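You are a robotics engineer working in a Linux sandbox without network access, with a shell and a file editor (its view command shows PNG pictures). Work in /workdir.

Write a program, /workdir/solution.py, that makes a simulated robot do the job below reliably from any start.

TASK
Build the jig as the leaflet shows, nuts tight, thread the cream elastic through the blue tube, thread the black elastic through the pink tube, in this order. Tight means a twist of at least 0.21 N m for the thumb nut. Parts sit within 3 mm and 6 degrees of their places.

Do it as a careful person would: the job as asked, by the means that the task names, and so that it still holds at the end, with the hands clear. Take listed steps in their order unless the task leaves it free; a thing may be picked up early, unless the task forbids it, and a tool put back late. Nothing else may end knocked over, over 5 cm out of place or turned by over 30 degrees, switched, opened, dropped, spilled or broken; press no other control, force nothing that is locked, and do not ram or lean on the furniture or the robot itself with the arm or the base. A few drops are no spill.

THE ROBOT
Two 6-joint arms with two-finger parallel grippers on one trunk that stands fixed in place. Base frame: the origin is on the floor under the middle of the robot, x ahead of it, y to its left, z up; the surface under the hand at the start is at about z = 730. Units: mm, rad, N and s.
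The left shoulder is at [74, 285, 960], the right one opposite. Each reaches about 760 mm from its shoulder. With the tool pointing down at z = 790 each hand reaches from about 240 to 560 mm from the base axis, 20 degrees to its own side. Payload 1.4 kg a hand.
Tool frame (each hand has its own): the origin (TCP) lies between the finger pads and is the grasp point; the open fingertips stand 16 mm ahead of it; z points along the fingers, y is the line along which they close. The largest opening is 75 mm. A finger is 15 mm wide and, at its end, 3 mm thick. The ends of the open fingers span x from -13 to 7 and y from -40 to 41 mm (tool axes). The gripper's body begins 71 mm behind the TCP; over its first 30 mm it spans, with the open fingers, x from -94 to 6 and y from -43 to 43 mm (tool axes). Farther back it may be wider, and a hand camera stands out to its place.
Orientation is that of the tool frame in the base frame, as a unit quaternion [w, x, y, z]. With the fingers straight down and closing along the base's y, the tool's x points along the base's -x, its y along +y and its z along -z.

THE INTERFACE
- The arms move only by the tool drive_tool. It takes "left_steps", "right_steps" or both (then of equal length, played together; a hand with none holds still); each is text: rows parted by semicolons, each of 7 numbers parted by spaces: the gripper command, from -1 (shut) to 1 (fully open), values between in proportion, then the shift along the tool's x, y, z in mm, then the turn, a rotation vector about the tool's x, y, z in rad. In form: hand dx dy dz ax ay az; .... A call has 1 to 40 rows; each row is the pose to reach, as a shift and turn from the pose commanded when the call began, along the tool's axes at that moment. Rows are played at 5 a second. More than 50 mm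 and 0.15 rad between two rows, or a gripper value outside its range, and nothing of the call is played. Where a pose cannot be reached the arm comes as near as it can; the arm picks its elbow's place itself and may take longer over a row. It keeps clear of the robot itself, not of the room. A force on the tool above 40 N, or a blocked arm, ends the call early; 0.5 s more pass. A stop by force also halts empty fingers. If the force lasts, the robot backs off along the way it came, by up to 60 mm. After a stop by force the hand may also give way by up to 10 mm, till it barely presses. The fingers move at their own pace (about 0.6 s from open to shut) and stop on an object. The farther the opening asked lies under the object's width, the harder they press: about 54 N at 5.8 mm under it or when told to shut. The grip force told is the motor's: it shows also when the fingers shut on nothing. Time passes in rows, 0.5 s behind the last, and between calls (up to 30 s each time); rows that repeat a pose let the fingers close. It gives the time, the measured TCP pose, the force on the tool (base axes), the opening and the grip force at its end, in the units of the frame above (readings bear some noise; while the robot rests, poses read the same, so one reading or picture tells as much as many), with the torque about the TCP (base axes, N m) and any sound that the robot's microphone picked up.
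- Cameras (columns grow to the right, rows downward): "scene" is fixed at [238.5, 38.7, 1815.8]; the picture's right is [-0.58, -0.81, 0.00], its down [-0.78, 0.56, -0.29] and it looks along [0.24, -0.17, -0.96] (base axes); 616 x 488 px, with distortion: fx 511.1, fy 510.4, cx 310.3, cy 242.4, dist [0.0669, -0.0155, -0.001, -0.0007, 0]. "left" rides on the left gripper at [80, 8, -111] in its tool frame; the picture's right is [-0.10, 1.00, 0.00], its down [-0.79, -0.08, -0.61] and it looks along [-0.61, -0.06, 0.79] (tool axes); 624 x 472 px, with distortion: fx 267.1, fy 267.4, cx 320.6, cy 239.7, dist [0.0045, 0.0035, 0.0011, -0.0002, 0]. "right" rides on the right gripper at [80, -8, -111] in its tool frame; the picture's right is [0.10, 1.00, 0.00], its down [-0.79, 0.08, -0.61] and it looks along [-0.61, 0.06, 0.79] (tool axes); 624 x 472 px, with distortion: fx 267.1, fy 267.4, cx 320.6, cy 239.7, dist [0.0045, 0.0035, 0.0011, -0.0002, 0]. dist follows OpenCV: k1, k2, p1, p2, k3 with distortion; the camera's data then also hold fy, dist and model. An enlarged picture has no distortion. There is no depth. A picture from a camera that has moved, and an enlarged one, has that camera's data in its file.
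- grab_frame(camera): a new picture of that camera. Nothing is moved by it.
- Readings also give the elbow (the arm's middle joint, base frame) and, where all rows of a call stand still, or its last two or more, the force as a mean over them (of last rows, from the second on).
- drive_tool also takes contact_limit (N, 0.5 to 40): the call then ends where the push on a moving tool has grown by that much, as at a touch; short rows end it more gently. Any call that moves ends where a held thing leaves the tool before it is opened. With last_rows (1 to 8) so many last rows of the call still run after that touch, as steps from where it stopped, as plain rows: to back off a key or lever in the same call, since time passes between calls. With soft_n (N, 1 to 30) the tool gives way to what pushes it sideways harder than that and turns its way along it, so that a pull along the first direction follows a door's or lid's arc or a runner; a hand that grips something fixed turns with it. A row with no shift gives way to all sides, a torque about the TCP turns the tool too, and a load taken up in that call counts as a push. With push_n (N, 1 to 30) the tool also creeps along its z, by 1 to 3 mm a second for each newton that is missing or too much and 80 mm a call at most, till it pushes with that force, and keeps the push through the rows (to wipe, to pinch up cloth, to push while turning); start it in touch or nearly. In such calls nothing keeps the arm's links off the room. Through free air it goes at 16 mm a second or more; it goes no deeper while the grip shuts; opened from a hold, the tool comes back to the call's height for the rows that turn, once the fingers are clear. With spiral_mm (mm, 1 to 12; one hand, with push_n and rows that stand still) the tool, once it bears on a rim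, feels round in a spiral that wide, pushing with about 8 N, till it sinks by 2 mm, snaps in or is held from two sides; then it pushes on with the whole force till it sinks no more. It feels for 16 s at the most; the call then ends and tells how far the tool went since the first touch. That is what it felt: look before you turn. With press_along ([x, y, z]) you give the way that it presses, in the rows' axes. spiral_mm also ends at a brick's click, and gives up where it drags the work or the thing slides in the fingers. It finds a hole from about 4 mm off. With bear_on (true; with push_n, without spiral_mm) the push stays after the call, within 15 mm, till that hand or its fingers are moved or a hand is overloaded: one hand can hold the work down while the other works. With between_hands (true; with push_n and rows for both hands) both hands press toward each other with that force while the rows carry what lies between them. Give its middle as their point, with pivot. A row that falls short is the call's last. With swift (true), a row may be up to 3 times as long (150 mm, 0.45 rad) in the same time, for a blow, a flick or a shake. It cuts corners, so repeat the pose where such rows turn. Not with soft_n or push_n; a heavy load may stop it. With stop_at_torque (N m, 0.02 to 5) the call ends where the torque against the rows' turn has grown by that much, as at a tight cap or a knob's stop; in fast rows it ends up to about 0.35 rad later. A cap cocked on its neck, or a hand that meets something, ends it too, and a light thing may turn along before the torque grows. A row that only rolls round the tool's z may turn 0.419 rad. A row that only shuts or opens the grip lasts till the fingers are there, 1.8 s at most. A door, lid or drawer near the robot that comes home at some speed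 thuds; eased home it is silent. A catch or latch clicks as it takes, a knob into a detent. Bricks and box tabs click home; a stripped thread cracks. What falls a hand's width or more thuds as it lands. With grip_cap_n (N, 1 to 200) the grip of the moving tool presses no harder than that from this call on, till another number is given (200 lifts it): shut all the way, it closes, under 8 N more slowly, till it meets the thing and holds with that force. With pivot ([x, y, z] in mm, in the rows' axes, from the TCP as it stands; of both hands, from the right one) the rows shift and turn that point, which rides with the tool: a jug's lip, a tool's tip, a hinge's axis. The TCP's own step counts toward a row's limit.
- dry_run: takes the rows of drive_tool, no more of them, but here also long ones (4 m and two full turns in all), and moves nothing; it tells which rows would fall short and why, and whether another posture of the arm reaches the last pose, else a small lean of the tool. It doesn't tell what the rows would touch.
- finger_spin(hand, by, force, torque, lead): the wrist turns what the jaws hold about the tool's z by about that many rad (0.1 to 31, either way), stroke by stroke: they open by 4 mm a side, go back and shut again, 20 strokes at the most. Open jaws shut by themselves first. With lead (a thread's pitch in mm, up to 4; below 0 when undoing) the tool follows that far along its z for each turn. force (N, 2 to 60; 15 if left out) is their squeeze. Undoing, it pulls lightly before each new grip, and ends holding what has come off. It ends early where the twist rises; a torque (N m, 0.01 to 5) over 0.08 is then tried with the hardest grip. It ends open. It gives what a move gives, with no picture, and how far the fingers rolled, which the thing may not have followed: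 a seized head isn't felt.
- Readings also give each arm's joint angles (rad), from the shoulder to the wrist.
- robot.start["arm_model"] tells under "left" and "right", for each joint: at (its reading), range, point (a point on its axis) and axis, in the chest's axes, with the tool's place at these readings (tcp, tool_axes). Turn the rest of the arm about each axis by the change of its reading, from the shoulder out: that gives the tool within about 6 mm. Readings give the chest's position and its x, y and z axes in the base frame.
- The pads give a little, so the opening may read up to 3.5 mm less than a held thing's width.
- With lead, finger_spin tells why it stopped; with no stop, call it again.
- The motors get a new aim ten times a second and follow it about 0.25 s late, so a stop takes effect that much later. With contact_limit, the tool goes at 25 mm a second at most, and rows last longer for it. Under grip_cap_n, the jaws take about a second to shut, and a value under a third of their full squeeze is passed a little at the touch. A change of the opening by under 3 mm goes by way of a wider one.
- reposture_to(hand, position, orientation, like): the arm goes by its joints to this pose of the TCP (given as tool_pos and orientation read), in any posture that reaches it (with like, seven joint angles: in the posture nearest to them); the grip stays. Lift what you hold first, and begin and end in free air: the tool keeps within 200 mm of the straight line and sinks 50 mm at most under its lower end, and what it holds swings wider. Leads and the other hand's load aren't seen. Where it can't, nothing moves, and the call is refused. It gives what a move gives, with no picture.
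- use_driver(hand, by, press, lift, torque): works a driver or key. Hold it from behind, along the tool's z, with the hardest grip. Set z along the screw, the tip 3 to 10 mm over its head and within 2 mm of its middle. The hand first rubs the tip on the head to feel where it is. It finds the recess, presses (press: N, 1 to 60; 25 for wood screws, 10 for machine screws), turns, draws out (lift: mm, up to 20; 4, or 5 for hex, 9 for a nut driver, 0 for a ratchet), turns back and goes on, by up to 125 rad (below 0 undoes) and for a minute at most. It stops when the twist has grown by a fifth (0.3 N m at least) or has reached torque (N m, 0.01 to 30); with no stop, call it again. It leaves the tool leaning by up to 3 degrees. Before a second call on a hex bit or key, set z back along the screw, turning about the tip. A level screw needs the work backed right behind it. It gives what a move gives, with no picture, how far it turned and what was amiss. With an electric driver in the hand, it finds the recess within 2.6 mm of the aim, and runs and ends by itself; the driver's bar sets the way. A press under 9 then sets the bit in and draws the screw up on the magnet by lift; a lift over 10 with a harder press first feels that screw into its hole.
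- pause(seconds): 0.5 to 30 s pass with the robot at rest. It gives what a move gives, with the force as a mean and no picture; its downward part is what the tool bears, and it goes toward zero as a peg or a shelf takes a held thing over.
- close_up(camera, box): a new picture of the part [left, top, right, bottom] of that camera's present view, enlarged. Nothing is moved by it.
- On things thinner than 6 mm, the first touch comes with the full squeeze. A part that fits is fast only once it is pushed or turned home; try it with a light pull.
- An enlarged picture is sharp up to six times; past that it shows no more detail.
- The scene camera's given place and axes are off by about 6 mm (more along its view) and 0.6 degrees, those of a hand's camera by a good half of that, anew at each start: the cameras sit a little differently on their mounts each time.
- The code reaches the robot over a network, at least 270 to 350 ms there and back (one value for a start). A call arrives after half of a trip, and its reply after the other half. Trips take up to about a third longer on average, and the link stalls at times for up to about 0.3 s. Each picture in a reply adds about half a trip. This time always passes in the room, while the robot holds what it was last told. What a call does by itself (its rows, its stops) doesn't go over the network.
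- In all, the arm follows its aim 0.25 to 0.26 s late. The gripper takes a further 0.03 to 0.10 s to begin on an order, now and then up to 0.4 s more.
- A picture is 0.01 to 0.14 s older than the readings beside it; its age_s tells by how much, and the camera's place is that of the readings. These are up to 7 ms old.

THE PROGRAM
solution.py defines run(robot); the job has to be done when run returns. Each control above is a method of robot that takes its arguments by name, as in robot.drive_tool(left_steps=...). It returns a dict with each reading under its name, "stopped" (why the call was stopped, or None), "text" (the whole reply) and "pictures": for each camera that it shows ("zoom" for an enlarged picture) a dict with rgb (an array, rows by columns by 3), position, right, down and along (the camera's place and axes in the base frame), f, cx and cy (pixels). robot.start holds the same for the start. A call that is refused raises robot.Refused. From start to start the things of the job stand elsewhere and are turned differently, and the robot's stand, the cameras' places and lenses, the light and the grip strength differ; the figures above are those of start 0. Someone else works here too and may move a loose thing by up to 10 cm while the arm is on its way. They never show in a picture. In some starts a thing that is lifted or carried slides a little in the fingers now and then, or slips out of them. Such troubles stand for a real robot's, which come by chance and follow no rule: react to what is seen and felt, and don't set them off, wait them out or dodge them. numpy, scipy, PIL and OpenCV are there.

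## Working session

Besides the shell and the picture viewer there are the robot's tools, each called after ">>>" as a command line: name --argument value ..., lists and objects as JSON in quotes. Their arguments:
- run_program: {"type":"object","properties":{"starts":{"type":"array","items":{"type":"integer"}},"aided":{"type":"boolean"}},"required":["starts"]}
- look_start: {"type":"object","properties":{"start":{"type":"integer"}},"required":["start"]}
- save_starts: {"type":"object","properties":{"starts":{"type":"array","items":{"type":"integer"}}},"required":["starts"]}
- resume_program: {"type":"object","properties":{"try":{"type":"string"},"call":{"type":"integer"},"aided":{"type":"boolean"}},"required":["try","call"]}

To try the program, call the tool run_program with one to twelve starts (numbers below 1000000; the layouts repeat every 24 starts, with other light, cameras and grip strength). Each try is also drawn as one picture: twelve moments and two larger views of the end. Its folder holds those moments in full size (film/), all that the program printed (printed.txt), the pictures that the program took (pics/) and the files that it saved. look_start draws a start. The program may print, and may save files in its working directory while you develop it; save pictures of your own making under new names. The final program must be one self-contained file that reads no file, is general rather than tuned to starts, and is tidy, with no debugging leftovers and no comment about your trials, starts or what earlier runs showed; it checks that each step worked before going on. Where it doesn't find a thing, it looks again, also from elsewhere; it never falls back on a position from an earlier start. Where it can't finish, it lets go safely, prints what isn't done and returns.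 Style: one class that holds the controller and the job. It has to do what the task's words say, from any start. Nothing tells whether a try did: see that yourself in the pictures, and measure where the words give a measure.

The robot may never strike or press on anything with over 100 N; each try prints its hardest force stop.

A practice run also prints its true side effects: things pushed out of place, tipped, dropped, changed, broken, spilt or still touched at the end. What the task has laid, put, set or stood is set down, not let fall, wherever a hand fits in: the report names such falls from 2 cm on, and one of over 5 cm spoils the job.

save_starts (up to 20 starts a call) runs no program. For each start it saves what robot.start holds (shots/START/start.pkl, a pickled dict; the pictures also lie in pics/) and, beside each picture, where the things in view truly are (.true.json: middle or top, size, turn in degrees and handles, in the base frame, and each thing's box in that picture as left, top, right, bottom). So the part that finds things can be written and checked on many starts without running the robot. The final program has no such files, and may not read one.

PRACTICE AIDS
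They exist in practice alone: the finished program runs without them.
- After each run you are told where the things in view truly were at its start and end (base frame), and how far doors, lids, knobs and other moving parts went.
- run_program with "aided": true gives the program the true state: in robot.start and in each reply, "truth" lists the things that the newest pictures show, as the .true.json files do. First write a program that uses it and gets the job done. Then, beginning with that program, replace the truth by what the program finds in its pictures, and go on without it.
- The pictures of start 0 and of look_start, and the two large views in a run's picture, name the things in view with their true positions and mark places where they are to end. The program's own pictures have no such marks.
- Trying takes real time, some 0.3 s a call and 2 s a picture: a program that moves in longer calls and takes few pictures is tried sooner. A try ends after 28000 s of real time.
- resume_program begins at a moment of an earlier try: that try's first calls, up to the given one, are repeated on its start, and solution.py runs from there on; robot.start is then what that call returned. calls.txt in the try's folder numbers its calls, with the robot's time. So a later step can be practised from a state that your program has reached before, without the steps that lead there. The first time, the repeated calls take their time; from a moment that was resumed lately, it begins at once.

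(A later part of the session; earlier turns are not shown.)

```bash
cd /workdir; cat dev/calib_job.py dev/arm.py dev/main.py; head -30 dev/kin.py; cat dev/script.py dev/off.py
```

```text
    # ------------------------------------------------------------ getting to know the table

    def face_table(self):
        """Find which way the table lies. The arm that is nearer to the kit's side of it builds the jig."""
        self.frame = pose(rz(table_heading(self.robot.grab_frame(camera="scene")["pictures"]["scene"])))
        self.builder = min(SIDE, key=lambda h: bearing(h, apply(self.frame, [500, -250, TABLE]))[1])

    def scan(self, hand, area, aside=0.0, farther=0.0):
        """Pictures of the whole of that area of the table."""
        self.opening[hand], views = 0.0, []
        for spot in SCAN[area]:
            ahead, far = bearing(hand, apply(self.frame, [*spot, TABLE]))
            reach, tilt = (np.interp(far, (200, 400, 600), v) for v in ((275, 275, 400), (0.25, 0.03, -0.31)))
            posts = [post(hand, aside - SIDE[hand] * ahead, reach + farther, z, tilt) for z in range(995, 900, -15)]
            self.travel(hand, next((T for T in posts if self.leeway(hand, T) > 0.04), posts[-1]))
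            views.append(self.look(hand))
        return views

    def calibrate(self, hand):
        """See the base from many sides."""
        self.opening[hand], seen = 0.0, 0
        for side, tilt, lean, distance in NEAR_SIGHTS if hand == self.builder else FAR_SIGHTS:
            target = self.cal.base()[:3, 3] + 35 * UP
            ahead, points = bearing(hand, target)[0], self.obstacles(hand)
            for aside, up, over, farther in LEEWAYS:
                T = look_pose(hand, target, ahead + SIDE[hand] * np.radians(side + aside),
                              np.radians(max(tilt + up, -62)), distance + farther, SIDE[hand] * (lean + over))
                if self.slack(hand, T) > 0.04 and self.clearance(hand, T, points) > 25:
                    self.travel(hand, T)
                    view = self.look(hand, apply(self.cal.base(), SHAPES["base"].corners), 35 if seen < 3 else 15)
                    if self.base_in(view, 1.0 if seen < 3 else 0.4) is not None:
                        seen += 1
                    elif hand == self.builder and not seen:
                        self.attempt(self.locate_base, [self.look(hand)])
                    break
        if seen < 3:
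            if hand != self.builder:
                self.park(hand)
                self.look_at_base(self.builder)
            raise Trouble("the base wasn't seen often enough")
        self.calibrated[hand] = True

    def find_tips(self, hand):
        """Measure where the fingertips lie in the camera's picture, with bare table behind them."""
        self.opening[hand], choices = 75.0, []
        tips = np.array([(x, y, 15.0) for x in (-8, 20) for y in (-52, -38, -24, 24, 38, 52)])
        posts = (300, 900, 0), (380, 900, 0), (300, 900, 0.3), (380, 900, 0.3), (300, 960, 0.2)
        for outward in np.arange(-0.9, 0.9, 0.12):
            for reach, height, tilt in posts:
                T = post(hand, outward, reach, height, tilt)
                eye, ahead = apply(T, [80, 0, -111]), apply(T, tips)
                behind = [eye + (ahead - eye) * (z - eye[2]) / (ahead[:, 2:] - eye[2]) for z in (TABLE, TABLE + 45)]
                room = min(self.room_at(np.vstack(behind)).min(), self.spare(np.vstack(behind)).min(), 25)
                choices.append((0.02 * gap(T, self.tool(hand))[0] - room, T))
        for _, T in sorted(choices, key=lambda c: c[0])[:5]:
            if self.slack(hand, T) > 0.04 and self.clearance(hand, T, self.obstacles(hand), 75) > 20:
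                self.travel(hand, T, hold=4)
                view = self.look(hand, apply(self.tool(hand), tips), 8)
                point = find_fingertips(view, self.width(hand))
                if point is not None and self.cal.see_point(hand, point, TIP * [1, 0, 1], 0.5) < 5:
                    return

    def take_stock(self, views):
        """List the loose parts that the views show, and map where the table is bare."""
        for view in views:
            self.repose(view)
        self.parts = [p for p in self.parts if p.seat is not None or p in self.held.values()]
        fixed = self.things()
        for kind, count in KIT.items():
            ranked = []
            if sum(p.kind == kind for p in self.parts) < count:
                for fit in (fit for view in views for fit in find_loose(view, kind, fixed)):
                    shares = [colour_match(view, kind, fit.T, fixed)[0] for view in views]
                    ranked.append((fit.score + np.nanmean(shares) + 0.2 * fit.cover, fit.T))
            for merit, T in sorted(ranked, key=lambda r: -r[0]):
                apart = all(shape.distance(apply(inv(at), T[:3, 3:].T))[0] > 4 for shape, at in self.things())
                if merit > 0.9 and apart and len(self.of_kind(kind)) < count and self.stranger(kind, T, 34):
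                    self.parts.append(Part(kind, T))
        self.map_table(views, "kit")

    def of_kind(self, kind):
        return [p for p in self.parts if p.kind == kind]

    def stranger(self, kind, T, apart, *skip):
        """Whether no listed part of that kind lies so near to T."""
        return all(gap(p.T, T)[0] > apart for p in self.of_kind(kind) if p not in skip)

    def map_table(self, views, area):
        """Note where that area of the table is bare, and where the leaflet and the wooden rack stand."""
        grid = apply(self.frame, GRID)
        bare, hidden, other, wood = (np.zeros(GRID.shape[:2], bool) for _ in range(4))
        for view in views:
            known = np.zeros(view.own.shape, bool)
            for shape, T in self.things():
                known |= view.silhouette(shape, T, 10)
            uv = view.project(grid)
            inside = view.open_at(uv) & (apply(inv(view.cam), grid)[..., 2] > 50)
            green = view.at(view.colour("table"), uv) > 0.3
            bare |= inside & green
            hidden |= inside & view.at(known, uv)
            other |= inside & ~green & ~view.at(known, uv)
            base = view.silhouette(SHAPES["base"], self.cal.base(), 15)
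            wood |= inside & view.at((view.colour("wood") > 0.5) & ~base, uv)
        self.free[area] = cv2.medianBlur((bare | hidden & ~other).astype(np.uint8), 3) > 0
        if area == "bodkins":
            self.rack = cv2.medianBlur(wood.astype(np.uint8), 3) > 0
        free = (self.free["kit"] | self.free["bodkins"]) & ~self.rack
        self.room = 5 * cv2.distanceTransform(free.astype(np.uint8), cv2.DIST_L2, 5)
        shut = cv2.erode((other & ~bare).astype(np.uint8), np.ones((13, 5), np.uint8), anchor=(2, 0)) > 0
        shut &= (GRID[..., 0] > 620) & (GRID[..., 1] < 240)
        foot = np.array([GRID[column.argmax(), j] for j, column in enumerate(shut.T) if column.any()]).reshape(-1, 3)
        self.fixtures[area] = apply(self.frame, np.vstack([foot + [0.25 * z + 10, 0, z] for z in range(0, 270, 12)]))

    def room_at(self, points):
        """How far the points lie, on the table, from its edge and from all that is no known part."""
        ij = np.rint((apply(inv(self.frame), points)[..., :2] - GRID[0, 0, :2]) / 5).astype(int)
        ij = np.clip(ij, 0, np.array(self.room.shape) - 1)
        return self.room[ij[..., 0], ij[..., 1]]

    def spare(self, points, *skip):
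        """How far the points lie, seen from above, from the known things."""
        cloud = np.vstack([apply(T, shape.cloud[::5]) for shape, T in self.things(*skip)] + [np.zeros((1, 3))])
        return cKDTree(cloud[:, :2]).query(np.asarray(points)[..., :2])[0]

    def locate_base(self, views):
        """Find the base afresh, keeping its front where that is known."""
        for view in sorted(views, key=lambda v: -v.colour("wood")[40:300, 150:474].sum()):
            self.repose(view)
            fit = spot_base(view, self.jig(), azimuth(self.cal.base()[:3, 0]), self.calibrated[view.hand])
            if fit is not None:
                self.cal.set_base(fit.T)
                self.base_known = True
                self.base_in(view)
                return
        raise Trouble("the base wasn't found")

    def overview(self):
        """Look the kit over, each time from other places, and find the base."""
        views = self.scan(self.builder, "kit", *SCAN_SHIFTS[self.rounds % len(SCAN_SHIFTS)])
        self.rounds += 1
        self.locate_base(views)
        return views

    def survey(self):
        """Find the base and the loose parts, and calibrate the building arm."""
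        self.face_table()
        self.park(OTHER[self.builder])
        views = self.overview()
        self.take_stock(views)
        self.calibrate(self.builder)
        self.take_stock(views)
        self.find_tips(self.builder)
        if len(self.parts) < sum(KIT.values()):
            self.recount()

    def read_front(self):
        """Look squarely at an end of the base, to be sure which of them bears the FRONT label."""
        for end in robot_side(self.cal.base()) + np.array([0, np.pi]):
            toward = azimuth(self.cal.base()[:3, 0]) + end
            self.viewpoint(self.builder, self.cal.base()[:3, 3] + 50 * heading(toward) + 25 * UP, 260, toward, 0.65)
            view = self.look(self.builder, apply(self.cal.base(), SHAPES["base"].corners))
            base = self.base_in(view, 0.4)
            front = 0 if base is None else front_evidence(view, base, self.things("base"), 0.5)
            if abs(front) > 0.7:
                self.cal.x[32] += np.pi * (front < 0)
                self.front_known = True
                return

    def recount(self):
        self.take_stock(self.overview())


# ---------------------------------------------------------------- the controller and the job

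# For each joint: how far friction holds it back either way, how far it jumps when it breaks free,
# and the side from which it is brought to rest.
BAND = np.array([[-6, -24, -13, -11, -8, -10], [5, 13, 13, 11, 8, 10]]) / 1e3
JUMP = np.array([2.5, 4.0, 3.5, 2.5, 2.5, 2.5]) / 1e3
BACK_OFF = np.array([25, -55, -40, 50, 45, 50]) / 1e3
SHOULDER, ROLL = 1, 5
OTHER = {"right": "left", "left": "right"}
GRID = np.stack(np.meshgrid(np.arange(120, 860, 5.0), np.arange(-800, 400, 5.0), [TABLE], indexing="ij"), -1)[:, :, 0]


class Trouble(Exception):
    """A step didn't work out."""


class Part:
    """A loose part: its kind, its pose as last seen, and its place in the jig once it sits there."""

    def __init__(self, kind, T):
        self.kind, self.shape, self.T, self.seat = kind, SHAPES[kind], T, None

    @property
    def upright(self):
        return abs(self.T[2, 2]) > 0.7

    def points(self, T=None):
        return apply(self.T if T is None else T, self.shape.cloud)


def between(A, B, t):
    return pose(A[:3, :3] @ rot(t * rotvec(A[:3, :3].T @ B[:3, :3])), A[:3, 3] + t * (B[:3, 3] - A[:3, 3]))


def gap(A, B):
    """Distance and angle between two poses."""
    cos = (np.trace(A[:3, :3].T @ B[:3, :3]) - 1) / 2
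    return np.linalg.norm(A[:3, 3] - B[:3, 3]), np.arccos(np.clip(cos, -1, 1))


def straight(A, B, step=20.0):
    """Poses on the way from A (left out) to B."""
    far, turn = gap(A, B)
    n = int(max(far / step, turn / 0.12)) + 1
    return [between(A, B, (i + 1) / n) for i in range(n)]


def bearing(hand, point):
    """Azimuth and level distance of a point from the hand's shoulder."""
    v = (point - shoulder(hand))[:2]
    return azimuth(v), np.linalg.norm(v)


def post(hand, outward, reach, height, tilt=0.0):
    """A pose in the arm's own plane, the camera toward the robot; outward is away from the other arm."""
    a = -SIDE[hand] * outward
    return pose(hand_frame(a + np.pi, tilt), shoulder(hand) * [1, 1, 0] + reach * heading(a) + height * UP)


def look_pose(hand, target, side, tilt, distance, lean=0.0):
    """A pose from which the camera sees the target well clear of the fingers."""
    R = hand_frame(side, tilt) @ rx(lean)
    return pose(R, target - R @ ([80, -8 * SIDE[hand], -111] + distance * unit([-0.225, 0.02 * SIDE[hand], 1.087])))

    # ------------------------------------------------------------ the job as a whole

    def free_hand(self, hand):
        """Set down what the hand holds, and lift it clear."""
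        self.check_hold(hand)
        if self.held[hand] and self.held[hand].kind in self.fed:
            return self.let_go(hand, 26, 50 * UP)
        if self.tool(hand)[2, 3] < TABLE + (160 if self.held[hand] else 130):
            if not self.held[hand] and 3 < self.width(hand) and self.opening[hand] < 1:
                self.fingers(hand, self.width(hand) + 12)
            self.line(hand, moved(self.tool(hand), 45 * UP))
        if self.held[hand]:
            self.put_down(hand)

    def attempt(self, step, *args):
        """Do a step. Where it goes wrong, say why: False."""
        try:
            step(*args)
        except Exception as trouble:
            print(trouble)
            return False
        return True

    def persist(self, step, *args):
        """Do a step; where it goes wrong, tidy up and begin it again. False where that doesn't help."""
        for _ in range(6):
            if self.attempt(step, *args):
                return True
            for hand in SIDE:
                self.attempt(self.free_hand, hand)
        return False

    def work(self):
        """Do the steps in their order, then let go, clear the hands and tell what isn't done."""
        steps = [("find the parts", self.survey),
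                 ("bring the base within reach", self.set_base_right),
                 ("lay in the blue tube", self.lay_tube, -LANE_Y),
                 ("lay in the pink tube", self.lay_tube, LANE_Y),
                 ("slide a pipe into the blue tube", self.slide_pipe, -LANE_Y),
                 ("slide a pipe into the pink tube", self.slide_pipe, LANE_Y),
                 ("fit the first bar", self.fit_bar, STUD_X),
                 ("fit the second bar", self.fit_bar, -STUD_X),
                 ("tighten the first nut", self.screw_nut, STUD_X),
                 ("tighten the second nut", self.screw_nut, -STUD_X),
                 ("thread the cream elastic", self.thread, -LANE_Y),
                 ("thread the black elastic", self.thread, LANE_Y)]
        while steps and self.persist(*steps[0][1:]):
            steps.pop(0)
        for hand in SIDE:
            if self.held[hand]:
                self.attempt(self.touch_down, hand, self.held[hand].T)
                self.attempt(self.let_go, hand, self.width(hand) + 20, 60 * UP)
            self.attempt(self.park, hand)
        print("Not done: " + ", ".join(step[0] for step in steps) + "." if steps else "The jig is built and threaded.")


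def run(robot):
    Job(robot).work()
"""Builds the threading jig and threads both elastics.

The right arm finds the parts with its hand camera, slides the base within reach of both arms, lays in the tubes
(blue at the FRONT label), slides the guide pipes through them, sets the bars and thumb nuts on the studs and
tightens the nuts. The left arm then pushes each bodkin into its pipe, and the right arm draws it through.
Parts are located by fitting their edges to the pictures, and each sight of the base corrects the arm's readings.

Units are mm and rad. Poses are 4 x 4 matrices, in the robot's base frame unless told otherwise.
"""
import copy

import cv2
import numpy as np
from scipy.optimize import least_squares
from scipy.spatial import cKDTree
from scipy.spatial.transform import Rotation

# ---------------------------------------------------------------- geometry and the arms' kinematics

TABLE = 730.0
UP = np.array([0.0, 0.0, 1.0])
SIDE = {"right": 1.0, "left": -1.0}
JOINT_LO = np.array([-2.583, -1.535, 0.035, -1.535, 0.035, -2.059])
JOINT_HI = np.array([3.019, 2.059, 3.054, 1.535, 3.106, 2.059])
TOOL_AT_ZERO = np.array([[0.0, 0.0, 1.0], [0.0, 1.0, 0.0], [-1.0, 0.0, 0.0]])
UPPER, FORE, FORE_BEND = 264.0, np.hypot(245.0, 60.0), np.arctan2(60.0, 245.0)
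WRIST_TO_TCP = np.array([44.0, 0.0, 166.3])


def unit(v):

RESUME = None


def lay_flat(job, kind):
    part = job.take(kind); hand = job.builder
    R = facing(part.T, job.tool(hand), kind)
    rest = pose(hand_frame(0, np.pi / 2) if job.in_hand[hand][0, 2] > 0 else hand_frame(0, -np.pi / 2), [*part.T[:2, 3], TABLE + (13 if kind == "pipe" else 23)])
    if kind == "pipe": rest = pose(rest[:3, :3] @ ry(-0.12), rest[:3, 3] + 6 * UP)
    rest = job.free_spot(hand, part, rest)
    job.touch_down(hand, rest)
    job.let_go(hand, job.width(hand) + 14, 60 * UP)


def spoil(job, what):
    for w in what:
        try:
            if w == "nut":
                part = min(job.of_kind("nut"), key=lambda p: abs(bearing(job.builder, p.T[:3, 3])[1] - 430))
                old = job.grasps
                job.grasps = lambda p, T, f: old(p, T @ pose(rx(np.pi)), f)
                try: ok = job.pick(job.builder, part, True)
                finally: del job.grasps
                if ok: job.flip(job.builder)
            elif w == "bar":
                job.take("bar"); job.tip_over(job.builder)
            else:
                lay_flat(job, w)
        except Exception:
            print(traceback.format_exc()); job.attempt(job.free_hand, job.builder)
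    job.attempt(job.recount)
    say("SPOILED", *[(p.kind, p.T) for p in job.parts[:4]]); say(*[(p.kind, p.T) for p in job.parts[4:]])


def script(job, resumed):
    start = int(os.getcwd().split("start")[-1].split("_")[0])
    todo = [{50: ("nut", "bar"), 52: ("blue", "pipe"), 57: ("pink", "pipe", "nut", "bar"), 59: ("bar", "nut", "pipe", "blue")}.get(start)]
    lay = Job.lay_tube
    def lay_tube(self, y):
        if todo[0]: what, todo[0] = todo[0], None; spoil(self, what)
        lay(self, y)
    Job.lay_tube = lay_tube
    job.work()


RESUME = "037_start63/state_200.pkl"


def script(job, resumed):
    for y in TUBES:
        for _ in range(2):
            if job.attempt(job.thread, y): break
            for hand in SIDE: job.attempt(job.free_hand, hand)
        else: break
"""exec this: offline Job from a state file: job=offline('026_start0/state_198.pkl')"""
import sys,os,pickle,glob,time
sys.path.insert(0,'/workdir/dev')
from mont import mont
for _f in ('kin','shapes','vision','detect','calib','consts','arm','plan'): exec(compile(open(f'/workdir/dev/{_f}.py').read(),_f+'.py','exec'))
exec(compile(''.join(open(f'/workdir/dev/{_f}.py').read() for _f in ('job','calib_job','pick','build','thread','main') if os.path.exists(f'/workdir/dev/{_f}.py')),'job.py','exec'))
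_s=open('/workdir/dev/load.py').read(); exec(_s[_s.index('np.set_printoptions'):])
def say(*a): pass
DEV={}
_s=open('/workdir/dev/trace.py').read(); exec(_s[_s.index('def restore'):_s.index('def dump')])
def offline(p): return restore(None,'/workdir/runs/'+p)
def put(job,hand,T,width=None):
    R=forward(hand,job.cal.readings(hand,T)); x,y,z,w=Rotation.from_matrix(R[:3,:3]).as_quat()
    job.reply[hand+'_orientation']=[w,x,y,z]; job.reply[hand+'_tool_pos']=R[:3,3]
    if width is not None: job.reply[hand+'_width']=width
def calls(d):
    f=open(d+'/calls.pkl','rb'); out=[]
    while True:
        try: out.append(pickle.load(f))
        except EOFError: return out
import json
def picview(job,run,n,hand='right',width=None):
    f=sorted(glob.glob('/workdir/runs/%s/pics/*_zoom.png'%run),key=lambda s:int(s.split('/')[-1].split('_')[0]))[n]
    p=json.load(open(f[:-4]+'.json')); p['rgb']=cv2.imread(f)[...,::-1].copy()
    q=inverse(hand,camera_pose(p)@inv(job.cal.given[hand]))
    return View(p,hand,q,job.width(hand) if width is None else width,job.cal.mount(hand),job.cal.camera(hand,q),job.tint[hand])
```

```bash
cd /workdir; cat dev/detect.py; sed -n 1,140p dev/vision.py
```

```text
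# ---------------------------------------------------------------- finding things

TIP = np.array([6.8, 1.5, 13.5])


def table_heading(picture):
    """The azimuth in which the green table runs away from its near edge, from a picture of the scene camera."""
    spots = np.stack(np.meshgrid(np.arange(-300, 1200, 5.0), np.arange(-1200, 1200, 5.0), [TABLE]), -1)[:, :, 0]
    near = apply(inv(camera_pose(picture)), spots)
    uv = picture["f"] * near[..., :2] / np.maximum(near[..., 2:], 1) + [picture["cx"], picture["cy"]]
    rgb = cv2.remap(cv2.blur(picture["rgb"], (3, 3)), uv.astype(np.float32), None, cv2.INTER_LINEAR)
    log, lit = np.log(rgb + 10.0), rgb[..., 1] > 45
    tint = log[..., [0, 2]] - log[..., 1:2]
    green = lit & (tint.sum(2) < np.percentile(tint[lit].sum(1), 15))
    for _ in range(3):
        green = lit & (np.abs(tint - np.median(tint[green], 0)).max(2) < 0.06)
    _, label, stats, _ = cv2.connectedComponentsWithStats(
        cv2.morphologyEx(green.astype(np.uint8), cv2.MORPH_OPEN, np.ones((9, 9), np.uint8)))
    green = ((stats[label, 4] > 0.15 * stats[1:, 4].max()) & (label > 0)).astype(np.uint8)
    rim = green > cv2.erode(green, np.ones((3, 3), np.uint8))
    in_sight = cv2.erode(rgb.any(2).astype(np.uint8), np.ones((7, 7), np.uint8))[rim] > 0

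    def on_edges(a):
        along = spots[rim] @ np.array([heading(a + k * np.pi / 2) for k in range(4)]).T
        return (along > np.percentile(along, 99.5, 0) - 10)[in_sight].sum()

    return max(azimuth(spots[green > 0].mean(0)) + np.radians(np.arange(6, 58)), key=on_edges)


def find_fingertips(view, opening):
    """The point midway between the open fingertips in the camera's frame, or None."""
    light = view.log.mean(2)
    to_camera = inv(view.mount)
    rays = []
    for s in (-1, 1):
        tip = TIP * [1, s, 1] + [0, s * opening / 2, 0]
        at, beside = view.pixels(apply(to_camera, [tip, tip + [0, 1, 0]]))
        scale = np.linalg.norm(beside - at)
        across = (beside - at) / scale
        v, u = np.mgrid[:view.size[1], :view.size[0]]
        x, y = ((u - at[0]) * d[0] / scale + (v - at[1]) * d[1] / scale for d in (across, across[::-1] * [1, -1]))
        near = (np.abs(x) < 16) & (np.abs(y) < 14)
        low, high = np.percentile(light[near], [5, 75])
        dark = near & (light < np.log(0.5 * np.exp(low) + 0.5 * np.exp(high)))
        label = cv2.connectedComponents(dark.astype(np.uint8))[1]
        root = label[dark & (y < -12)]
        if high - low < 0.5 or not len(root):
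            return None
        finger = label == np.bincount(root).argmax()
        top = np.sort(y[finger])[-3:].mean()
        cap, neck = finger & (y > top - 1.2), finger & (np.abs(y - top + 4) < 0.5)
        if not neck.any() or not 4 < np.ptp(x[neck]) < 9 or np.ptp(x[cap]) > 5.5:
            return None
        uv = at + scale * (x[cap].mean() * across + top * across[::-1] * [1, -1])
        rays.append(np.r_[(uv - view.centre) / view.f, 1.0])
    apart = to_camera[:3, 1] * (opening + 2 * TIP[1])
    depth = np.linalg.lstsq(np.column_stack([-rays[0], rays[1]]), apart, rcond=None)[0]
    return (depth[0] * rays[0] + depth[1] * rays[1]) / 2


LYING = ry(np.pi / 2)
LOOKS = {"blue": "blue", "pink": "pink", "nut": "yellow", "pipe": "pipe", "bar": "bar", "red": "red",
         "yellow": "yellow"}
REST = {"blue": [(np.eye(3), 24), (LYING, 22)], "pink": [(np.eye(3), 24), (LYING, 22)],
        "pipe": [(np.eye(3), 44), (LYING, 12.5)], "nut": [(np.eye(3), 8), (rx(np.pi), 8)],
        "bar": [(np.eye(3), 6), (rx(np.pi / 2), 8)]}


def blobs(view, colour, least):
    """Masks of the patches of a colour that cover at least so many square mm."""
    mask = ((view.colour(colour) > 0.5) & (view.own == 0)).astype(np.uint8)
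    mask = cv2.morphologyEx(mask, cv2.MORPH_CLOSE, np.ones((3, 3), np.uint8))
    count, label, stats, middle = cv2.connectedComponentsWithStats(mask)
    for i in range(1, count):
        spot = view.on_level(middle[i], TABLE + 10)
        depth = apply(inv(view.cam), spot)[2]
        if view.within(spot, (120, 830), (-850, 850)) and stats[i, 4] * (depth / view.f) ** 2 > least:
            yield label == i, middle[i]


def long_axis(points):
    """Azimuth along which the points spread most."""
    v = np.linalg.eigh(np.cov(points[:, :2].T))[1][:, 1]
    return np.arctan2(v[1], v[0])


def colour_match(view, kind, T, others=()):
    """How much more of the part's colour lies inside its outline than around it; the table's share there."""
    shape, free = SHAPES[kind], view.own == 0
    behind = np.zeros_like(free)
    for other, place in others:
        if other is SHAPES["base"]:
            behind |= view.silhouette(other, place, 2)
        elif np.linalg.norm(place[:3, 3] - T[:3, 3]) < 150:
            free = free & ~view.silhouette(other, place, 2)
    core = free & view.silhouette(shape, T, -1)
    rim = free & view.silhouette(shape, T, 9) & ~view.silhouette(shape, T, 4)
    if core.sum() < 10 or rim.sum() < 10:
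        return np.nan, 0.0
    colour = view.colour(LOOKS[kind])
    return colour[core].mean() - colour[rim].mean(), np.maximum(view.colour("table"), behind)[rim].mean()


def spread_for(kind, T, place=8.0, height=0.7, turn=0.15, tilt=0.01):
    """Prior spread, in the part's own axes, of a part that rests on something level."""
    upright = np.abs(T[2, :3]) > 0.7
    spin = np.where(upright, turn, tilt)
    if kind not in ("bar", "red", "yellow"):
        spin[2] = 1e-3
    return np.r_[np.where(upright, height, place), spin]


def find_loose(view, kind, others=()):
    """Fits, best first, of what may be a part of this kind resting on the table."""
    shape, found = SHAPES[kind], []
    for mask, middle in blobs(view, LOOKS[kind], 150):
        axis = long_axis(view.on_level(np.argwhere(mask)[:, ::-1], TABLE + 10))
        tries = []
        for R, height in REST[kind]:
            turns = (0, 0.8, 1.6, 2.4) if R is LYING and kind != "pipe" else (0,)
            for turn in turns:
                T = pose(rz(axis + turn) @ R, view.on_level(middle, TABLE + height))
                drawn = view.silhouette(shape, T) & (view.own == 0)
                if (drawn & mask).sum() > 0.3 * (drawn | mask).sum():
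                    tries.append((best_shift(view, shape, T, 14, others, keep_height=True)[1], R[2, 2] > 0.9))
        for T, usual in tries:
            fit = refine([view], shape, T, spread_for(kind, T), 4, others)
            colour, ground = colour_match(view, kind, fit.T, others)
            if fit.score > 0.35 and colour > 0.25 and ground > 0.6 and fit.cover > 0.45:
                fit.score = (fit.score + colour) / 2 - 0.1 * (not usual)
                found.append(fit)
    return sorted(found, key=lambda f: -f.score)


def spot_base(view, shape, yaw, calibrated):
    """Fit of the base, turned by a quarter turn at most from yaw, with no guess of its place; or None."""
    tubes = [(rider.colour, inv(back)[:3, 3]) for rider, back in shape.riders if rider.colour in ("blue", "pink")]
    tries = []
    for colour, anchor in tubes or [("wood", 30 * UP)]:
        for mask, middle in blobs(view, colour, 800 if tubes else 3000):
            for turn in yaw + np.arange(-9, 9) * np.pi / 18:
                T = pose(rz(turn), view.on_level(middle, TABLE + anchor[2]) - rz(turn) @ anchor)
                drawn = view.silhouette(shape, T) & (view.own == 0)
                if (drawn & (view.colour("table") > 0.5)).sum() < 0.25 * drawn.sum() if tubes else (
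                        (drawn & mask).sum() > 0.3 * (drawn | mask).sum()):
                    tries.append(best_shift(view, shape.bare, T, 20 if tubes else 35, (), calibrated))
    best = Fit(None)
    for _, T in sorted(tries, key=lambda t: -t[0])[:4]:
        best = max(best, find_base(view, shape, T, 1.0, (), calibrated), key=lambda f: f.score)
        if best.score > 0.7:
            break
    return best if best.score > 0.55 and best.cover > (0.2 if tubes else 0.6) else None


def front_evidence(view, T, others=(), squarely=0.3):
    """Up to 1 where the white FRONT label is on the -y side of the base posed so, down to -1 where on +y.
    A face counts where it is seen that squarely."""
    for s in (-1, 1):
        face = np.array([(x, s * 80.2, z) for x in np.linspace(-58, 58, 59) for z in (13, 15, 17)])
        points, eye = apply(T, face), view.cam[:3, 3]
        uv = view.project(points)
        seen = view.open_at(uv)
        for other, place in others:
            seen &= ~other.hides(apply(inv(place), points), apply(inv(place), eye), -2)
        middle, ends = seen & (np.abs(face[:, 0]) < 29), [seen & (side * face[:, 0] > 38) for side in (-1, 1)]
        ends = [end for end in ends if end.sum() > 15]
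        if s * unit(eye - points.mean(0)) @ T[:3, 1] > squarely and middle.sum() > 40 and ends:
            warmth = view.at(view.log[..., 0] - view.log[..., 2], uv)
            paler = min(np.median(warmth[end]) for end in ends) - np.median(warmth[middle])
            return -s * np.clip((paler - 0.2) / 0.12, -1, 1)
    return 0.0


def find_streak(view, kind, region, depths):
    """The longest narrow patch of a bodkin's colour in the region: its ends' pixels, the slimmer end first,
    and how much slimmer (mm) that is. None where there is none."""
    scale = view.f / np.mean(depths)
    mask = ((view.colour(kind) > 0.5) & (view.own == 0)).astype(np.uint8)
    mask = cv2.morphologyEx(mask, cv2.MORPH_CLOSE, np.ones((3, 3), np.uint8))
    disc = cv2.getStructuringElement(cv2.MORPH_ELLIPSE, (int(17 * view.f / np.min(depths)) | 1,) * 2)
    mask &= region & ~cv2.dilate(cv2.morphologyEx(mask, cv2.MORPH_OPEN, disc), np.ones((5, 5), np.uint8)).astype(bool)
    count, label, stats, _ = cv2.connectedComponentsWithStats(mask)
    patches = [np.argwhere(label == i)[:, ::-1] / scale for i in range(1, count) if stats[i, 4] > 6 * scale ** 2 + 3]
    narrow = [p for p in patches
              if len(p) > 50 * scale ** 2 and 0.6 < np.sqrt(np.linalg.eigvalsh(np.cov(p.T))[0]) < 4.5]
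    if not narrow:
        return None
    points = max(narrow, key=len)
    for _ in range(2):
        middle, axes = points.mean(0), np.linalg.eigh(np.cov(points.T))[1]
        span = np.ptp((points - middle) @ axes[:, 1]) / 2
        points = np.vstack([p for p in patches if np.abs((p - middle) @ axes[:, 0]).mean() < 4.5
                            and np.abs((p - middle) @ axes[:, 1]).min() < span + 20])
    across, along = ((points - middle) @ axes).T
    ends = np.array([along.min(), along.max()])
    widths = [np.ptp(across[np.abs(along - end) < 5]) for end in ends]
    pixels = scale * (middle + ends[:, None] * axes[:, 1])
    return pixels[np.argsort(widths)], abs(widths[0] - widths[1])


def fit_bodkin(sightings, guess, spread, pivot=0.0, others=(), doubt=0.3, ends=2):
    """The bodkin's pose from its streaks, given as view and end pixels, and its misfit (mm).

    spread bounds the shift (mm) and the pitch and yaw (rad) about the point pivot on its length,
    doubt the error of each camera's place. Of the tip and the rear, only the first ends count as
    free to be seen; an end that runs out of sight tells only the streak's line.
    """
    tips = np.array([[74.0, 0, 0], [-75.0, 0, 0]])
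    spread = np.r_[spread, [doubt] * 3 * len(sightings)]

    def placed(d):
        return guess @ pose(rz(d[4]) @ ry(d[3]), d[:3] + [pivot, 0, 0]) @ pose(None, [-pivot, 0, 0])

    rules = []
    for i, (view, pixels) in enumerate(sightings):
        drawn = view.project(apply(guess, tips))
        pixels = pixels if (pixels[0] - pixels[1]) @ (drawn[0] - drawn[1]) > 0 else pixels[::-1]
        eye, rays = view.cam[:3, 3], [unit(r) for r in view.rays(pixels)]
        normal = unit(np.cross(*rays))
        for k, (tip, ray, end) in enumerate(zip(tips, rays, pixels)):
            spot = np.linalg.lstsq(np.column_stack([guess[:3, 0], -ray]), eye - guess[:3, 3], rcond=None)[0][0]
            rules.append(([np.clip(spot, -75, 75), 0, 0], i, normal / 0.6))
            beyond = apply(guess, [[spot + np.sign(tip[0]) * 5, 0, 0]])
            hidden = any(s.hides(apply(inv(T), beyond), apply(inv(T), eye), -3)[0] for s, T in others)
            if k < ends and view.open_at(end + 6 * unit(end - pixels[1 - k])) and not hidden:
                rules.append((tip, i, np.cross(normal, ray)))

    def misfit(d):
        T, eyes = placed(d), [view.cam[:3, 3] for view, _ in sightings] + d[5:].reshape(-1, 3)
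        return np.r_[[(apply(T, point) - eyes[i]) @ weight for point, i, weight in rules], d / spread]

    found = least_squares(misfit, np.zeros(len(spread)), loss="soft_l1", f_scale=2.0, x_scale=spread)
    return placed(found.x), 0.6 * np.abs(found.fun[:len(rules)]).max()


def strand_across(view, kind, end, radii, droop=0.0):
    """How clearly, least first, that bodkin's elastic crosses each of the half rings ahead of the pose end."""
    clear = []
    for r in radii:
        uv = view.project(apply(end, [r * (heading(a) - droop * UP) for a in np.arange(-1.35, 1.35, 0.5 / r)]))
        profile, seen = view.at(view.log, uv) * (1 if kind == "red" else -1), view.open_at(uv)
        before, after = (np.maximum(profile[7:-7] - beside, 0) for beside in (profile[:-14], profile[14:]))
        clear.append(np.sqrt(np.max((before * after).sum(1) * seen[:-14] * seen[14:], initial=0)))
    return sorted(clear)


def tip_ahead(view, kind, T, streak):
    """Evidence that the bodkin's tip is at T's +x end: the tip is slimmer, and the elastic leaves the other end."""
    pixels, slimmer = streak
    drawn = view.project(apply(T, [[75, 0, 0], [-75, 0, 0]]))
    signs = (1, -1) if (pixels[0] - pixels[1]) @ (drawn[0] - drawn[1]) > 0 else (-1, 1)
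    evidence, shown = 0.0, 0
    for pixel, sign in zip(pixels, signs):
        end = pose(T[:3, :3] @ rz(np.pi * (sign < 0)), view.on_level(pixel, apply(T, [75 * sign, 0, 0])[2]))
        if view.open_at(view.project(apply(end, [[0, 0, 0], [8, 0, 0]]))).all():
            evidence += sign * (2 - 4 * ramp(strand_across(view, kind, end, (8, 11, 14))[1], 0.1, 0.6))
            shown += 1
    return evidence + (shown == 2) * signs[0] * min(slimmer, 4) * unit(view.cam[:3, 3] - T[:3, 3])[2]


# ---------------------------------------------------------------- pictures and model fitting

def ramp(x, lo, hi):
    return np.clip((x - lo) / (hi - lo), 0, 1)


def twist(d):
    return pose(rot(d[3:]), d[:3])


def untwist(T):
    return np.r_[T[:3, 3], rotvec(T[:3, :3])]


def camera_pose(picture):
    u, _, vt = np.linalg.svd(np.array([picture["right"], picture["down"], picture["along"]]).T)
    return pose(u @ vt, picture["position"])


class View:
    """One undistorted picture of a hand camera. cam is the camera's pose, frame that of the table's axes."""

    def __init__(self, picture, hand, joints, opening, mount, cam, table=None, frame=np.eye(4)):
        self.rgb, self.f = picture["rgb"], picture["f"]
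        self.centre = np.array([picture["cx"], picture["cy"]])
        self.size = np.array(self.rgb.shape[1::-1])
        self.hand, self.joints, self.cam, self.mount, self.frame = hand, joints, cam, mount, frame
        self.soft = float(np.clip(self.f / 900, 0.6, 1.3))
        self.log = np.log(cv2.GaussianBlur(self.rgb.astype(np.float32), (0, 0), self.soft) + 10)
        self.own = np.zeros(self.rgb.shape[:2], np.uint8)
        for hull in gripper_hulls(opening):
            uv = np.clip(self.pixels(apply(inv(mount), hull)), -2e4, 2e4)
            cv2.fillConvexPoly(self.own, cv2.convexHull(uv.astype(np.int32)), 1)
        self.own = cv2.dilate(self.own, np.ones((2 * int(self.f / 150) + 3,) * 2, np.uint8))
        self.table = self.table_tint() if table is None else table
        self.maps = {}

    @property
    def tool(self):
        return self.cam @ inv(self.mount)

    def pixels(self, in_camera):
        return self.centre + self.f * in_camera[..., :2] / np.maximum(in_camera[..., 2:], 1.0)

    def project(self, points):
        return self.pixels(apply(inv(self.cam), points))

    def rays(self, uv):
        d = (np.asarray(uv, float) - self.centre) / self.f
        return np.concatenate([d, np.ones_like(d[..., :1])], -1) @ self.cam[:3, :3].T

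    def on_level(self, uv, z):
        d = self.rays(uv)
        return self.cam[:3, 3] + d * ((z - self.cam[2, 3]) / np.minimum(d[..., 2:], -1e-3))

    def within(self, points, depths, sides):
        """Which points lie in these ranges of the table's x and y."""
        x, y = np.moveaxis(apply(inv(self.frame), points), -1, 0)[:2]
        return (depths[0] < x) & (x < depths[1]) & (sides[0] < y) & (y < sides[1])

    def open_at(self, uv, border=3):
        inside = ((uv >= border) & (uv < self.size - 1 - border)).all(-1)
        return inside & (self.at(self.own, uv) == 0)

    def at(self, image, uv):
        ij = np.clip(np.rint(uv), 0, self.size - 1).astype(int)
        return image[ij[..., 1], ij[..., 0]]

    def table_tint(self):
        """The table top's colour, as log ratios of red and blue to green."""
        uv = np.argwhere(self.own == 0)[::17, ::-1]
        middle = self.within(self.on_level(uv, TABLE), (270, 650), (-620, 220))
        tint = self.at(self.log[..., [0, 2]] - self.log[..., 1:2], uv[middle] if middle.sum() > 200 else uv)
        usual = np.median(tint, 0)
        for width in (0.15, 0.06):
            usual = np.median(tint[np.abs(tint - usual).max(1) < width], 0)
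        return usual

    def contrast(self):
        """Each pixel's red and blue tint and its darkness, as log ratios to the bare table around it."""
        if "contrast" not in self.maps:
            green = self.log[..., 1]
            raw = np.dstack([self.log[..., 0] - green, self.log[..., 2] - green, -green])
            small = raw[2::4, 2::4]
            bare = (self.own[2::4, 2::4] == 0) & (np.linalg.norm(small[..., :2] - self.table, axis=2) < 0.09)
            usual = np.r_[self.table, np.percentile(small[bare, 2] if bare.sum() > 30 else small[..., 2], 40)]
            depth = np.clip(self.cam[2, 3] - TABLE, 150, 400)
            weight = bare & (small[..., 2] < usual[2] + 0.45)
            for _ in range(2):
                sums = cv2.GaussianBlur(np.dstack([small * weight[..., None], weight]).astype(np.float32), (0, 0),
                                        min(7 * self.f / depth, 25))
                ground = ((sums[..., :3] + 0.03 * usual) / (sums[..., 3:] + 0.03)).astype(np.float32)
                weight = bare & (np.abs(small - ground) < [0.04, 0.04, 0.2]).all(2)
            self.maps["contrast"] = (raw - cv2.resize(ground, tuple(self.size))).transpose(2, 0, 1)
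        return self.maps["contrast"]

    def colour(self, name):
        """How much (0 to 1) each pixel looks like that colour or thing."""
        if name not in self.maps:
            a, b, dark = self.contrast()
            self.maps[name] = {
                "table": lambda: ramp(np.hypot(a, b), 0.11, 0.05) * ramp(dark, 0.8, 0.55),
                "blue": lambda: ramp(b - a, 0.3, 0.75) * ramp(-a, 0.05, 0.25),
                "pink": lambda: ramp(a, 0.2, 0.5) * ramp(b, 0.1, 0.3),
                "red": lambda: ramp(a, 0.45, 0.9) * ramp(a - b, 0.4, 0.7) * ramp(b + 0.28 * a, -0.06, 0.06),
                "yellow": lambda: ramp(-b, 0.25, 0.65) * ramp(-b - a, -0.12, 0.12),
                "wood": lambda: ramp(a, 0.18, 0.3) * ramp(-b, -0.05, 0.05) * ramp(a + b, -0.12, 0.05),
                "bar": lambda: ramp(b, 0.02, 0.07) * ramp(np.abs(a - 0.05), 0.18, 0.12) * ramp(dark, 0.8, 0.6),
                "pipe": lambda: ramp(dark + b, 0.35, 0.7) * ramp(np.hypot(a - 0.05, b - 0.12), 0.33, 0.25),
            }[name]().astype(np.float32)
        return self.maps[name]

    def silhouette(self, shape, T, grow=0.0):
        """Mask of the shape's convex outline, widened by grow (mm)."""
        corners = apply(inv(self.cam) @ T, shape.corners)
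        mask = np.zeros_like(self.own)
        if corners[:, 2].min() > 10:
            ring = cv2.convexHull(np.clip(self.pixels(corners) * 8, -1e5, 1e5).astype(np.int32))
            cv2.fillConvexPoly(mask, ring, 1, shift=3)
            width = int(round(2 * abs(grow) * self.f / corners[:, 2].mean()))
            if width:
                cv2.polylines(mask, [ring], True, int(grow > 0), min(width, 250), shift=3)
        return mask > 0

    def field(self):
        """Edge directions as a complex field at twice their angle, of length 1 on clear edges."""
        if "field" not in self.maps:
            gx, gy = (cv2.Sobel(self.log, cv2.CV_32F, i, 1 - i) / 8 for i in (1, 0))
            total = (gx * gx + gy * gy).sum(2) + (0.025 / self.soft) ** 2
            pair = np.dstack([(gx * gx - gy * gy).sum(2) / total, 2 * (gx * gy).sum(2) / total])
            pair[self.own > 0] = 0
            self.maps["field"] = cv2.GaussianBlur(pair, (0, 0), 1.2 * self.soft).view(np.complex64)[..., 0]
        return self.maps["field"]

    def edges_near(self, image, uv, normal, reach, least):
        """Offset along each normal of the likeliest edge within reach, and whether there is one."""
        pitch = max(0.5, reach / 16)
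        s = np.arange(-int(reach / pitch) - 3, int(reach / pitch) + 4) * pitch
```

```bash
cd /workdir; sed -n 100,144p dev/kin.py; grep -n "def body_distance" -A22 dev/*.py | cut -c1-170; cat tmp/c3.py; tail -40 runs/038_start63/log.txt | cut -c1-220
```

```text
    s = SIDE[hand]
    fore, pitch = q[1] + q[2] - np.pi / 2 - FORE_BEND, q[1] + q[2] + q[3] - np.pi / 2
    out = 20 + UPPER * np.sin(q[1]) + FORE * np.cos(fore) + 74 * np.cos(pitch)
    high = UPPER * np.cos(q[1]) - FORE * np.sin(fore) - 74 * np.sin(pitch)
    yaw = rz(s * q[0])
    R = yaw @ ry(pitch) @ rz(-s * (q[4] - np.pi / 2)) @ rx(s * q[5]) @ TOOL_AT_ZERO
    return pose(R, shoulder(hand) + yaw @ [out, 0, high] + R @ WRIST_TO_TCP)


def inverse(hand, T):
    """Joint angles with the elbow up, or None beyond the arm's length; ranges aren't checked."""
    s = SIDE[hand]
    w = T[:3, 3] - T[:3, :3] @ WRIST_TO_TCP - shoulder(hand)
    yaw = np.arctan2(w[1], w[0])
    M = rz(-yaw) @ T[:3, :3] @ TOOL_AT_ZERO.T
    pitch, swing = np.arctan2(-M[2, 0], M[0, 0]), np.arcsin(np.clip(M[1, 0], -1, 1))
    roll = np.arctan2(-M[1, 2], M[1, 1])
    out, high = np.hypot(w[0], w[1]) - 20 - 74 * np.cos(pitch), w[2] + 74 * np.sin(pitch)
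    d = np.hypot(out, high)
    if not 60 < d < UPPER + FORE:
        return None
    q2 = np.arctan2(out, high) - np.arccos((UPPER ** 2 + d * d - FORE ** 2) / (2 * UPPER * d))
    q3 = np.arccos((d * d - UPPER ** 2 - FORE ** 2) / (2 * UPPER * FORE)) + FORE_BEND
    return np.array([s * yaw, q2, q3, pitch + np.pi / 2 - q2 - q3, np.pi / 2 - s * swing, s * roll])


def slack(hand, T):
    """How far (rad) the nearest joint stays from its end; below zero the pose is out of reach."""
    q = inverse(hand, T)
    if q is None:
        return -1.0
    return min((q - JOINT_LO).min(), (JOINT_HI - q).min(), q[2] - FORE_BEND - 0.2)


def body_distance(hand, T, points):
    """How far the hand at T, given by its outer points, stays from the arms' platform, its shoulder and upper arm."""
    q, S = inverse(hand, T), shoulder(hand)
    if q is None:
        return np.inf
    x, y, z = points.T
    platform = np.max([x - 174, np.abs(y) - 435, z - 856, 790 - z], 0)
    column = np.maximum(np.hypot(x - S[0], y - S[1]) - 55, z - 980)
    local, upper = (points - S) @ rz(SIDE[hand] * q[0]) - [20, 0, 0], np.array([np.sin(q[1]), 0, np.cos(q[1])])
    arm = np.linalg.norm(local - np.clip(local @ upper, 0, UPPER)[:, None] * upper, axis=1) - 42
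    return min(platform.min(), column.min(), arm.min(), np.linalg.norm(apply(T, -WRIST_TO_TCP) - S) - 138)
dev/kin.py:134:def body_distance(hand, T, points):
dev/kin.py-135-    """How far the hand at T, given by its outer points, stays from the arms' platform, its shoulder and upper arm."""
dev/kin.py-136-    q, S = inverse(hand, T), shoulder(hand)
dev/kin.py-137-    if q is None:
dev/kin.py-138-        return np.inf
dev/kin.py-139-    x, y, z = points.T
dev/kin.py-140-    platform = np.max([x - 174, np.abs(y) - 435, z - 856, 790 - z], 0)
dev/kin.py-141-    column = np.maximum(np.hypot(x - S[0], y - S[1]) - 55, z - 980)
dev/kin.py-142-    local, upper = (points - S) @ rz(SIDE[hand] * q[0]) - [20, 0, 0], np.array([np.sin(q[1]), 0, np.cos(q[1])])
dev/kin.py-143-    arm = np.linalg.norm(local - np.clip(local @ upper, 0, UPPER)[:, None] * upper, axis=1) - 42
dev/kin.py-144-    return min(platform.min(), column.min(), arm.min(), np.linalg.norm(apply(T, -WRIST_TO_TCP) - S) - 138)
exec(open('/workdir/dev/off.py').read())
job=offline('036_start39/state_70.pkl'); hand='left'
print([(p.kind,p.T[:2,3].round()) for p in job.parts])
# grasps of the loose parts
for p in job.parts:
    for fit in (True,False):
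        c=job.best_grasp(hand, job.grasps(p,p.T,fit), job.obstacles(hand,p))
        print(p.kind,p.T[:2,3].round(),fit,None if c is None else (round(c[0],1),c[1][:3,2],round(job.slack(hand,c[1]),2)))
def build(job,B):
    job.cal.set_base(B); job.parts=[]
    for y,k in TUBES.items():
        for kind,seat in ((k,lane_seat(y)),('pipe',lane_seat(y))):
            p=Part(kind,B); job.parts.append(p); job.accept(p,seat)
    for x in (STUD_X,-STUD_X):
        p=Part('bar',B); job.parts.append(p); job.accept(p,job.bar_seat(x))
        p=Part('nut',B); job.parts.append(p); job.accept(p,pose(hand_frame(0)@ry(np.pi),[x,0,89.7]))
for x,yy,yaw in ((425,278,-65),(440,275,-65),(455,275,-66),(465,275,-68),(475,275,-68),(455,300,-60)):
    build(job,pose(rz(np.radians(yaw)),[x,yy,TABLE]))
    for y in TUBES:
        part=Part('red',job.lane(y)@pose(None,[3,0,-7])); job.parts.append(part); out=[]
        for i in range(5):
            seen=inv(job.lane(y))@part.T
            if seen[0,3]>DRAWN-25: out.append('done'); break
            c=job.best_grasp(hand, job.drawing_grasps(hand,part,y), job.obstacles(hand,part),60)
            if c is None or c[0]<1: out.append('FAIL %s'%(c and round(c[0],1))); break
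            way=job.pull_way(hand,y,seen,inv(c[1])@part.T); g=inv(job.lane(y))@c[1]
            out.append('x%.0f tilt%.2f room%.0f ->%.0f'%(g[0,3],g[0,2],c[0],way[-1][0,3])); part.T=job.lane(y)@way[-1]
        job.parts.remove(part)
        print(x,yy,yaw,y,out)
 816.8 #194     spot_bodkin -> red@195,421
 816.8 #194     measure_bodkin left red@195,421
 816.8 #194      viewpoint left [195.1 421.  735. ] 230 -2.29 0.70
 820.8 #195       travel left [217.0 376.1 843.1|z 0.03 0.55 -0.83] off [-0.5 -0.8  0.9] 0.5deg F [ 1.7 -0.2 -0.5] w 0.00 -> None cpu 0.1
 820.8 #196      look left v94 zoom 2.1 cpu 0.0
 820.8 #196      bodkin [228.8 413.6 733.8|z -0.01 0.66 0.75] [-88.7  38. ] misfit 0.10 slimmer 5.65
 820.8 #196      viewpoint left [228.8 413.6 733.8] 230 -3.12 1.35
 825.8 #197       travel left [271.9 409.5 844.6|z -0.09 0.00 -1.00] off [-3.4  1.9 -1.8] 0.8deg F [1.  0.9 0. ] w 0.00 -> None cpu 0.2
 825.8 #198      look left v95 zoom 2.3 cpu 0.0
 825.8 #198      bodkin [231.5 424.0 721.3|z -0.01 0.65 0.76] [-85.3  37.5] misfit 34.69 slimmer 10.12
 825.8 #198     spot_bodkin left red bodkins
 825.8 #198      scan left bodkins 0 0
 830.2 #199       travel left [127.2 566.7 950.0|z -0.05 -0.19 -0.98] off [-1.   1.7  0.3] 0.6deg F [-1.6 -2.8  0.3] w 0.00 -> None cpu 0.1
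 830.2 #200       look left v96 zoom 1.0 cpu 0.0
 833.3 #201       travel left [279.0 466.3 995.0|z -0.04 -0.03 -1.00] off [ 0.1 -0.4  3.6] 0.9deg F [-0.3  0.1 -0.9] w 0.00 -> None cpu 0.0
 833.3 #202       look left v97 zoom 1.0 cpu 0.0
 836.2 #203       travel left [334.8 311.2 935.0|z -0.25 -0.01 -0.97] off [ 0.8 -1.5 -2.4] 0.5deg F [0.2 0.  1.2] w 0.00 -> None cpu 0.0
 836.2 #204       look left v98 zoom 1.0 cpu 0.0
 836.2 #204      scan -> (v96,v97,v98)
 836.2 #204      map_table (v96,v97,v98) bodkins
 836.2 #204     spot_bodkin -> red@195,421
 836.2 #204     measure_bodkin left red@195,421
 836.2 #204      viewpoint left [194.9 421.3 735. ] 230 -2.29 0.70
 840.3 #205       travel left [216.9 376.5 843.1|z 0.03 0.55 -0.83] off [ 1.9 -0.5  0. ] 0.8deg F [ 1.3 -0.8  0.5] w 0.00 -> None cpu 0.1
 840.3 #206      look left v99 zoom 2.1 cpu 0.0
 840.3 #206      bodkin [225.5 415.8 733.3|z -0.07 0.64 0.76] [-84.  37.] misfit 0.09 slimmer 6.22
 840.3 #206      viewpoint left [225.5 415.8 733.3] 230 -3.04 1.35
 845.2 #207       travel left [268.8 412.4 844.2|z -0.09 -0.00 -1.00] off [ 0.2  2.6 -0.7] 0.7deg F [-0.4  0.3  1.2] w 0.00 -> None cpu 0.2
 845.2 #208      look left v100 zoom 2.3 cpu 0.0
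 845.2 #208      bodkin [228.5 426.4 720.1|z -0.06 0.63 0.77] [-80.5  36.2] misfit 37.37 slimmer 9.37
 845.2 #208    !! take_bodkin the cream elastic's bodkin couldn't be taken up
 845.2 #208   !! feed the cream elastic's bodkin couldn't be taken up
 845.2 #208  !! thread the cream elastic's bodkin couldn't be taken up
the cream elastic's bodkin couldn't be taken up
 845.2 #208  free_hand right
 845.2 #208  free_hand left
 847.7 #209   line left [269.0 414.9 888.5|z -0.10 0.00 -1.00] off [0.8 0.2 3.6] 0.8deg F [ 0.   0.1 -0.5] w 0.00 -> True
 847.7 #209  END cpu 29 blue@386,258 pink@467,297 pipe@387,257 pipe@468,296
 847.7 #209  bar@441,246 bar@774,340 nut@342,165 nut@668,-13 red@199,412
 847.7 #209  base [426.9 277.5 730.0|z 0.00 0.00 1.00] -64.08 x [ 0.2 -0.3  0.1 -2.5  0.9 -0. ] [  4.   -1.1 -10.1]
```

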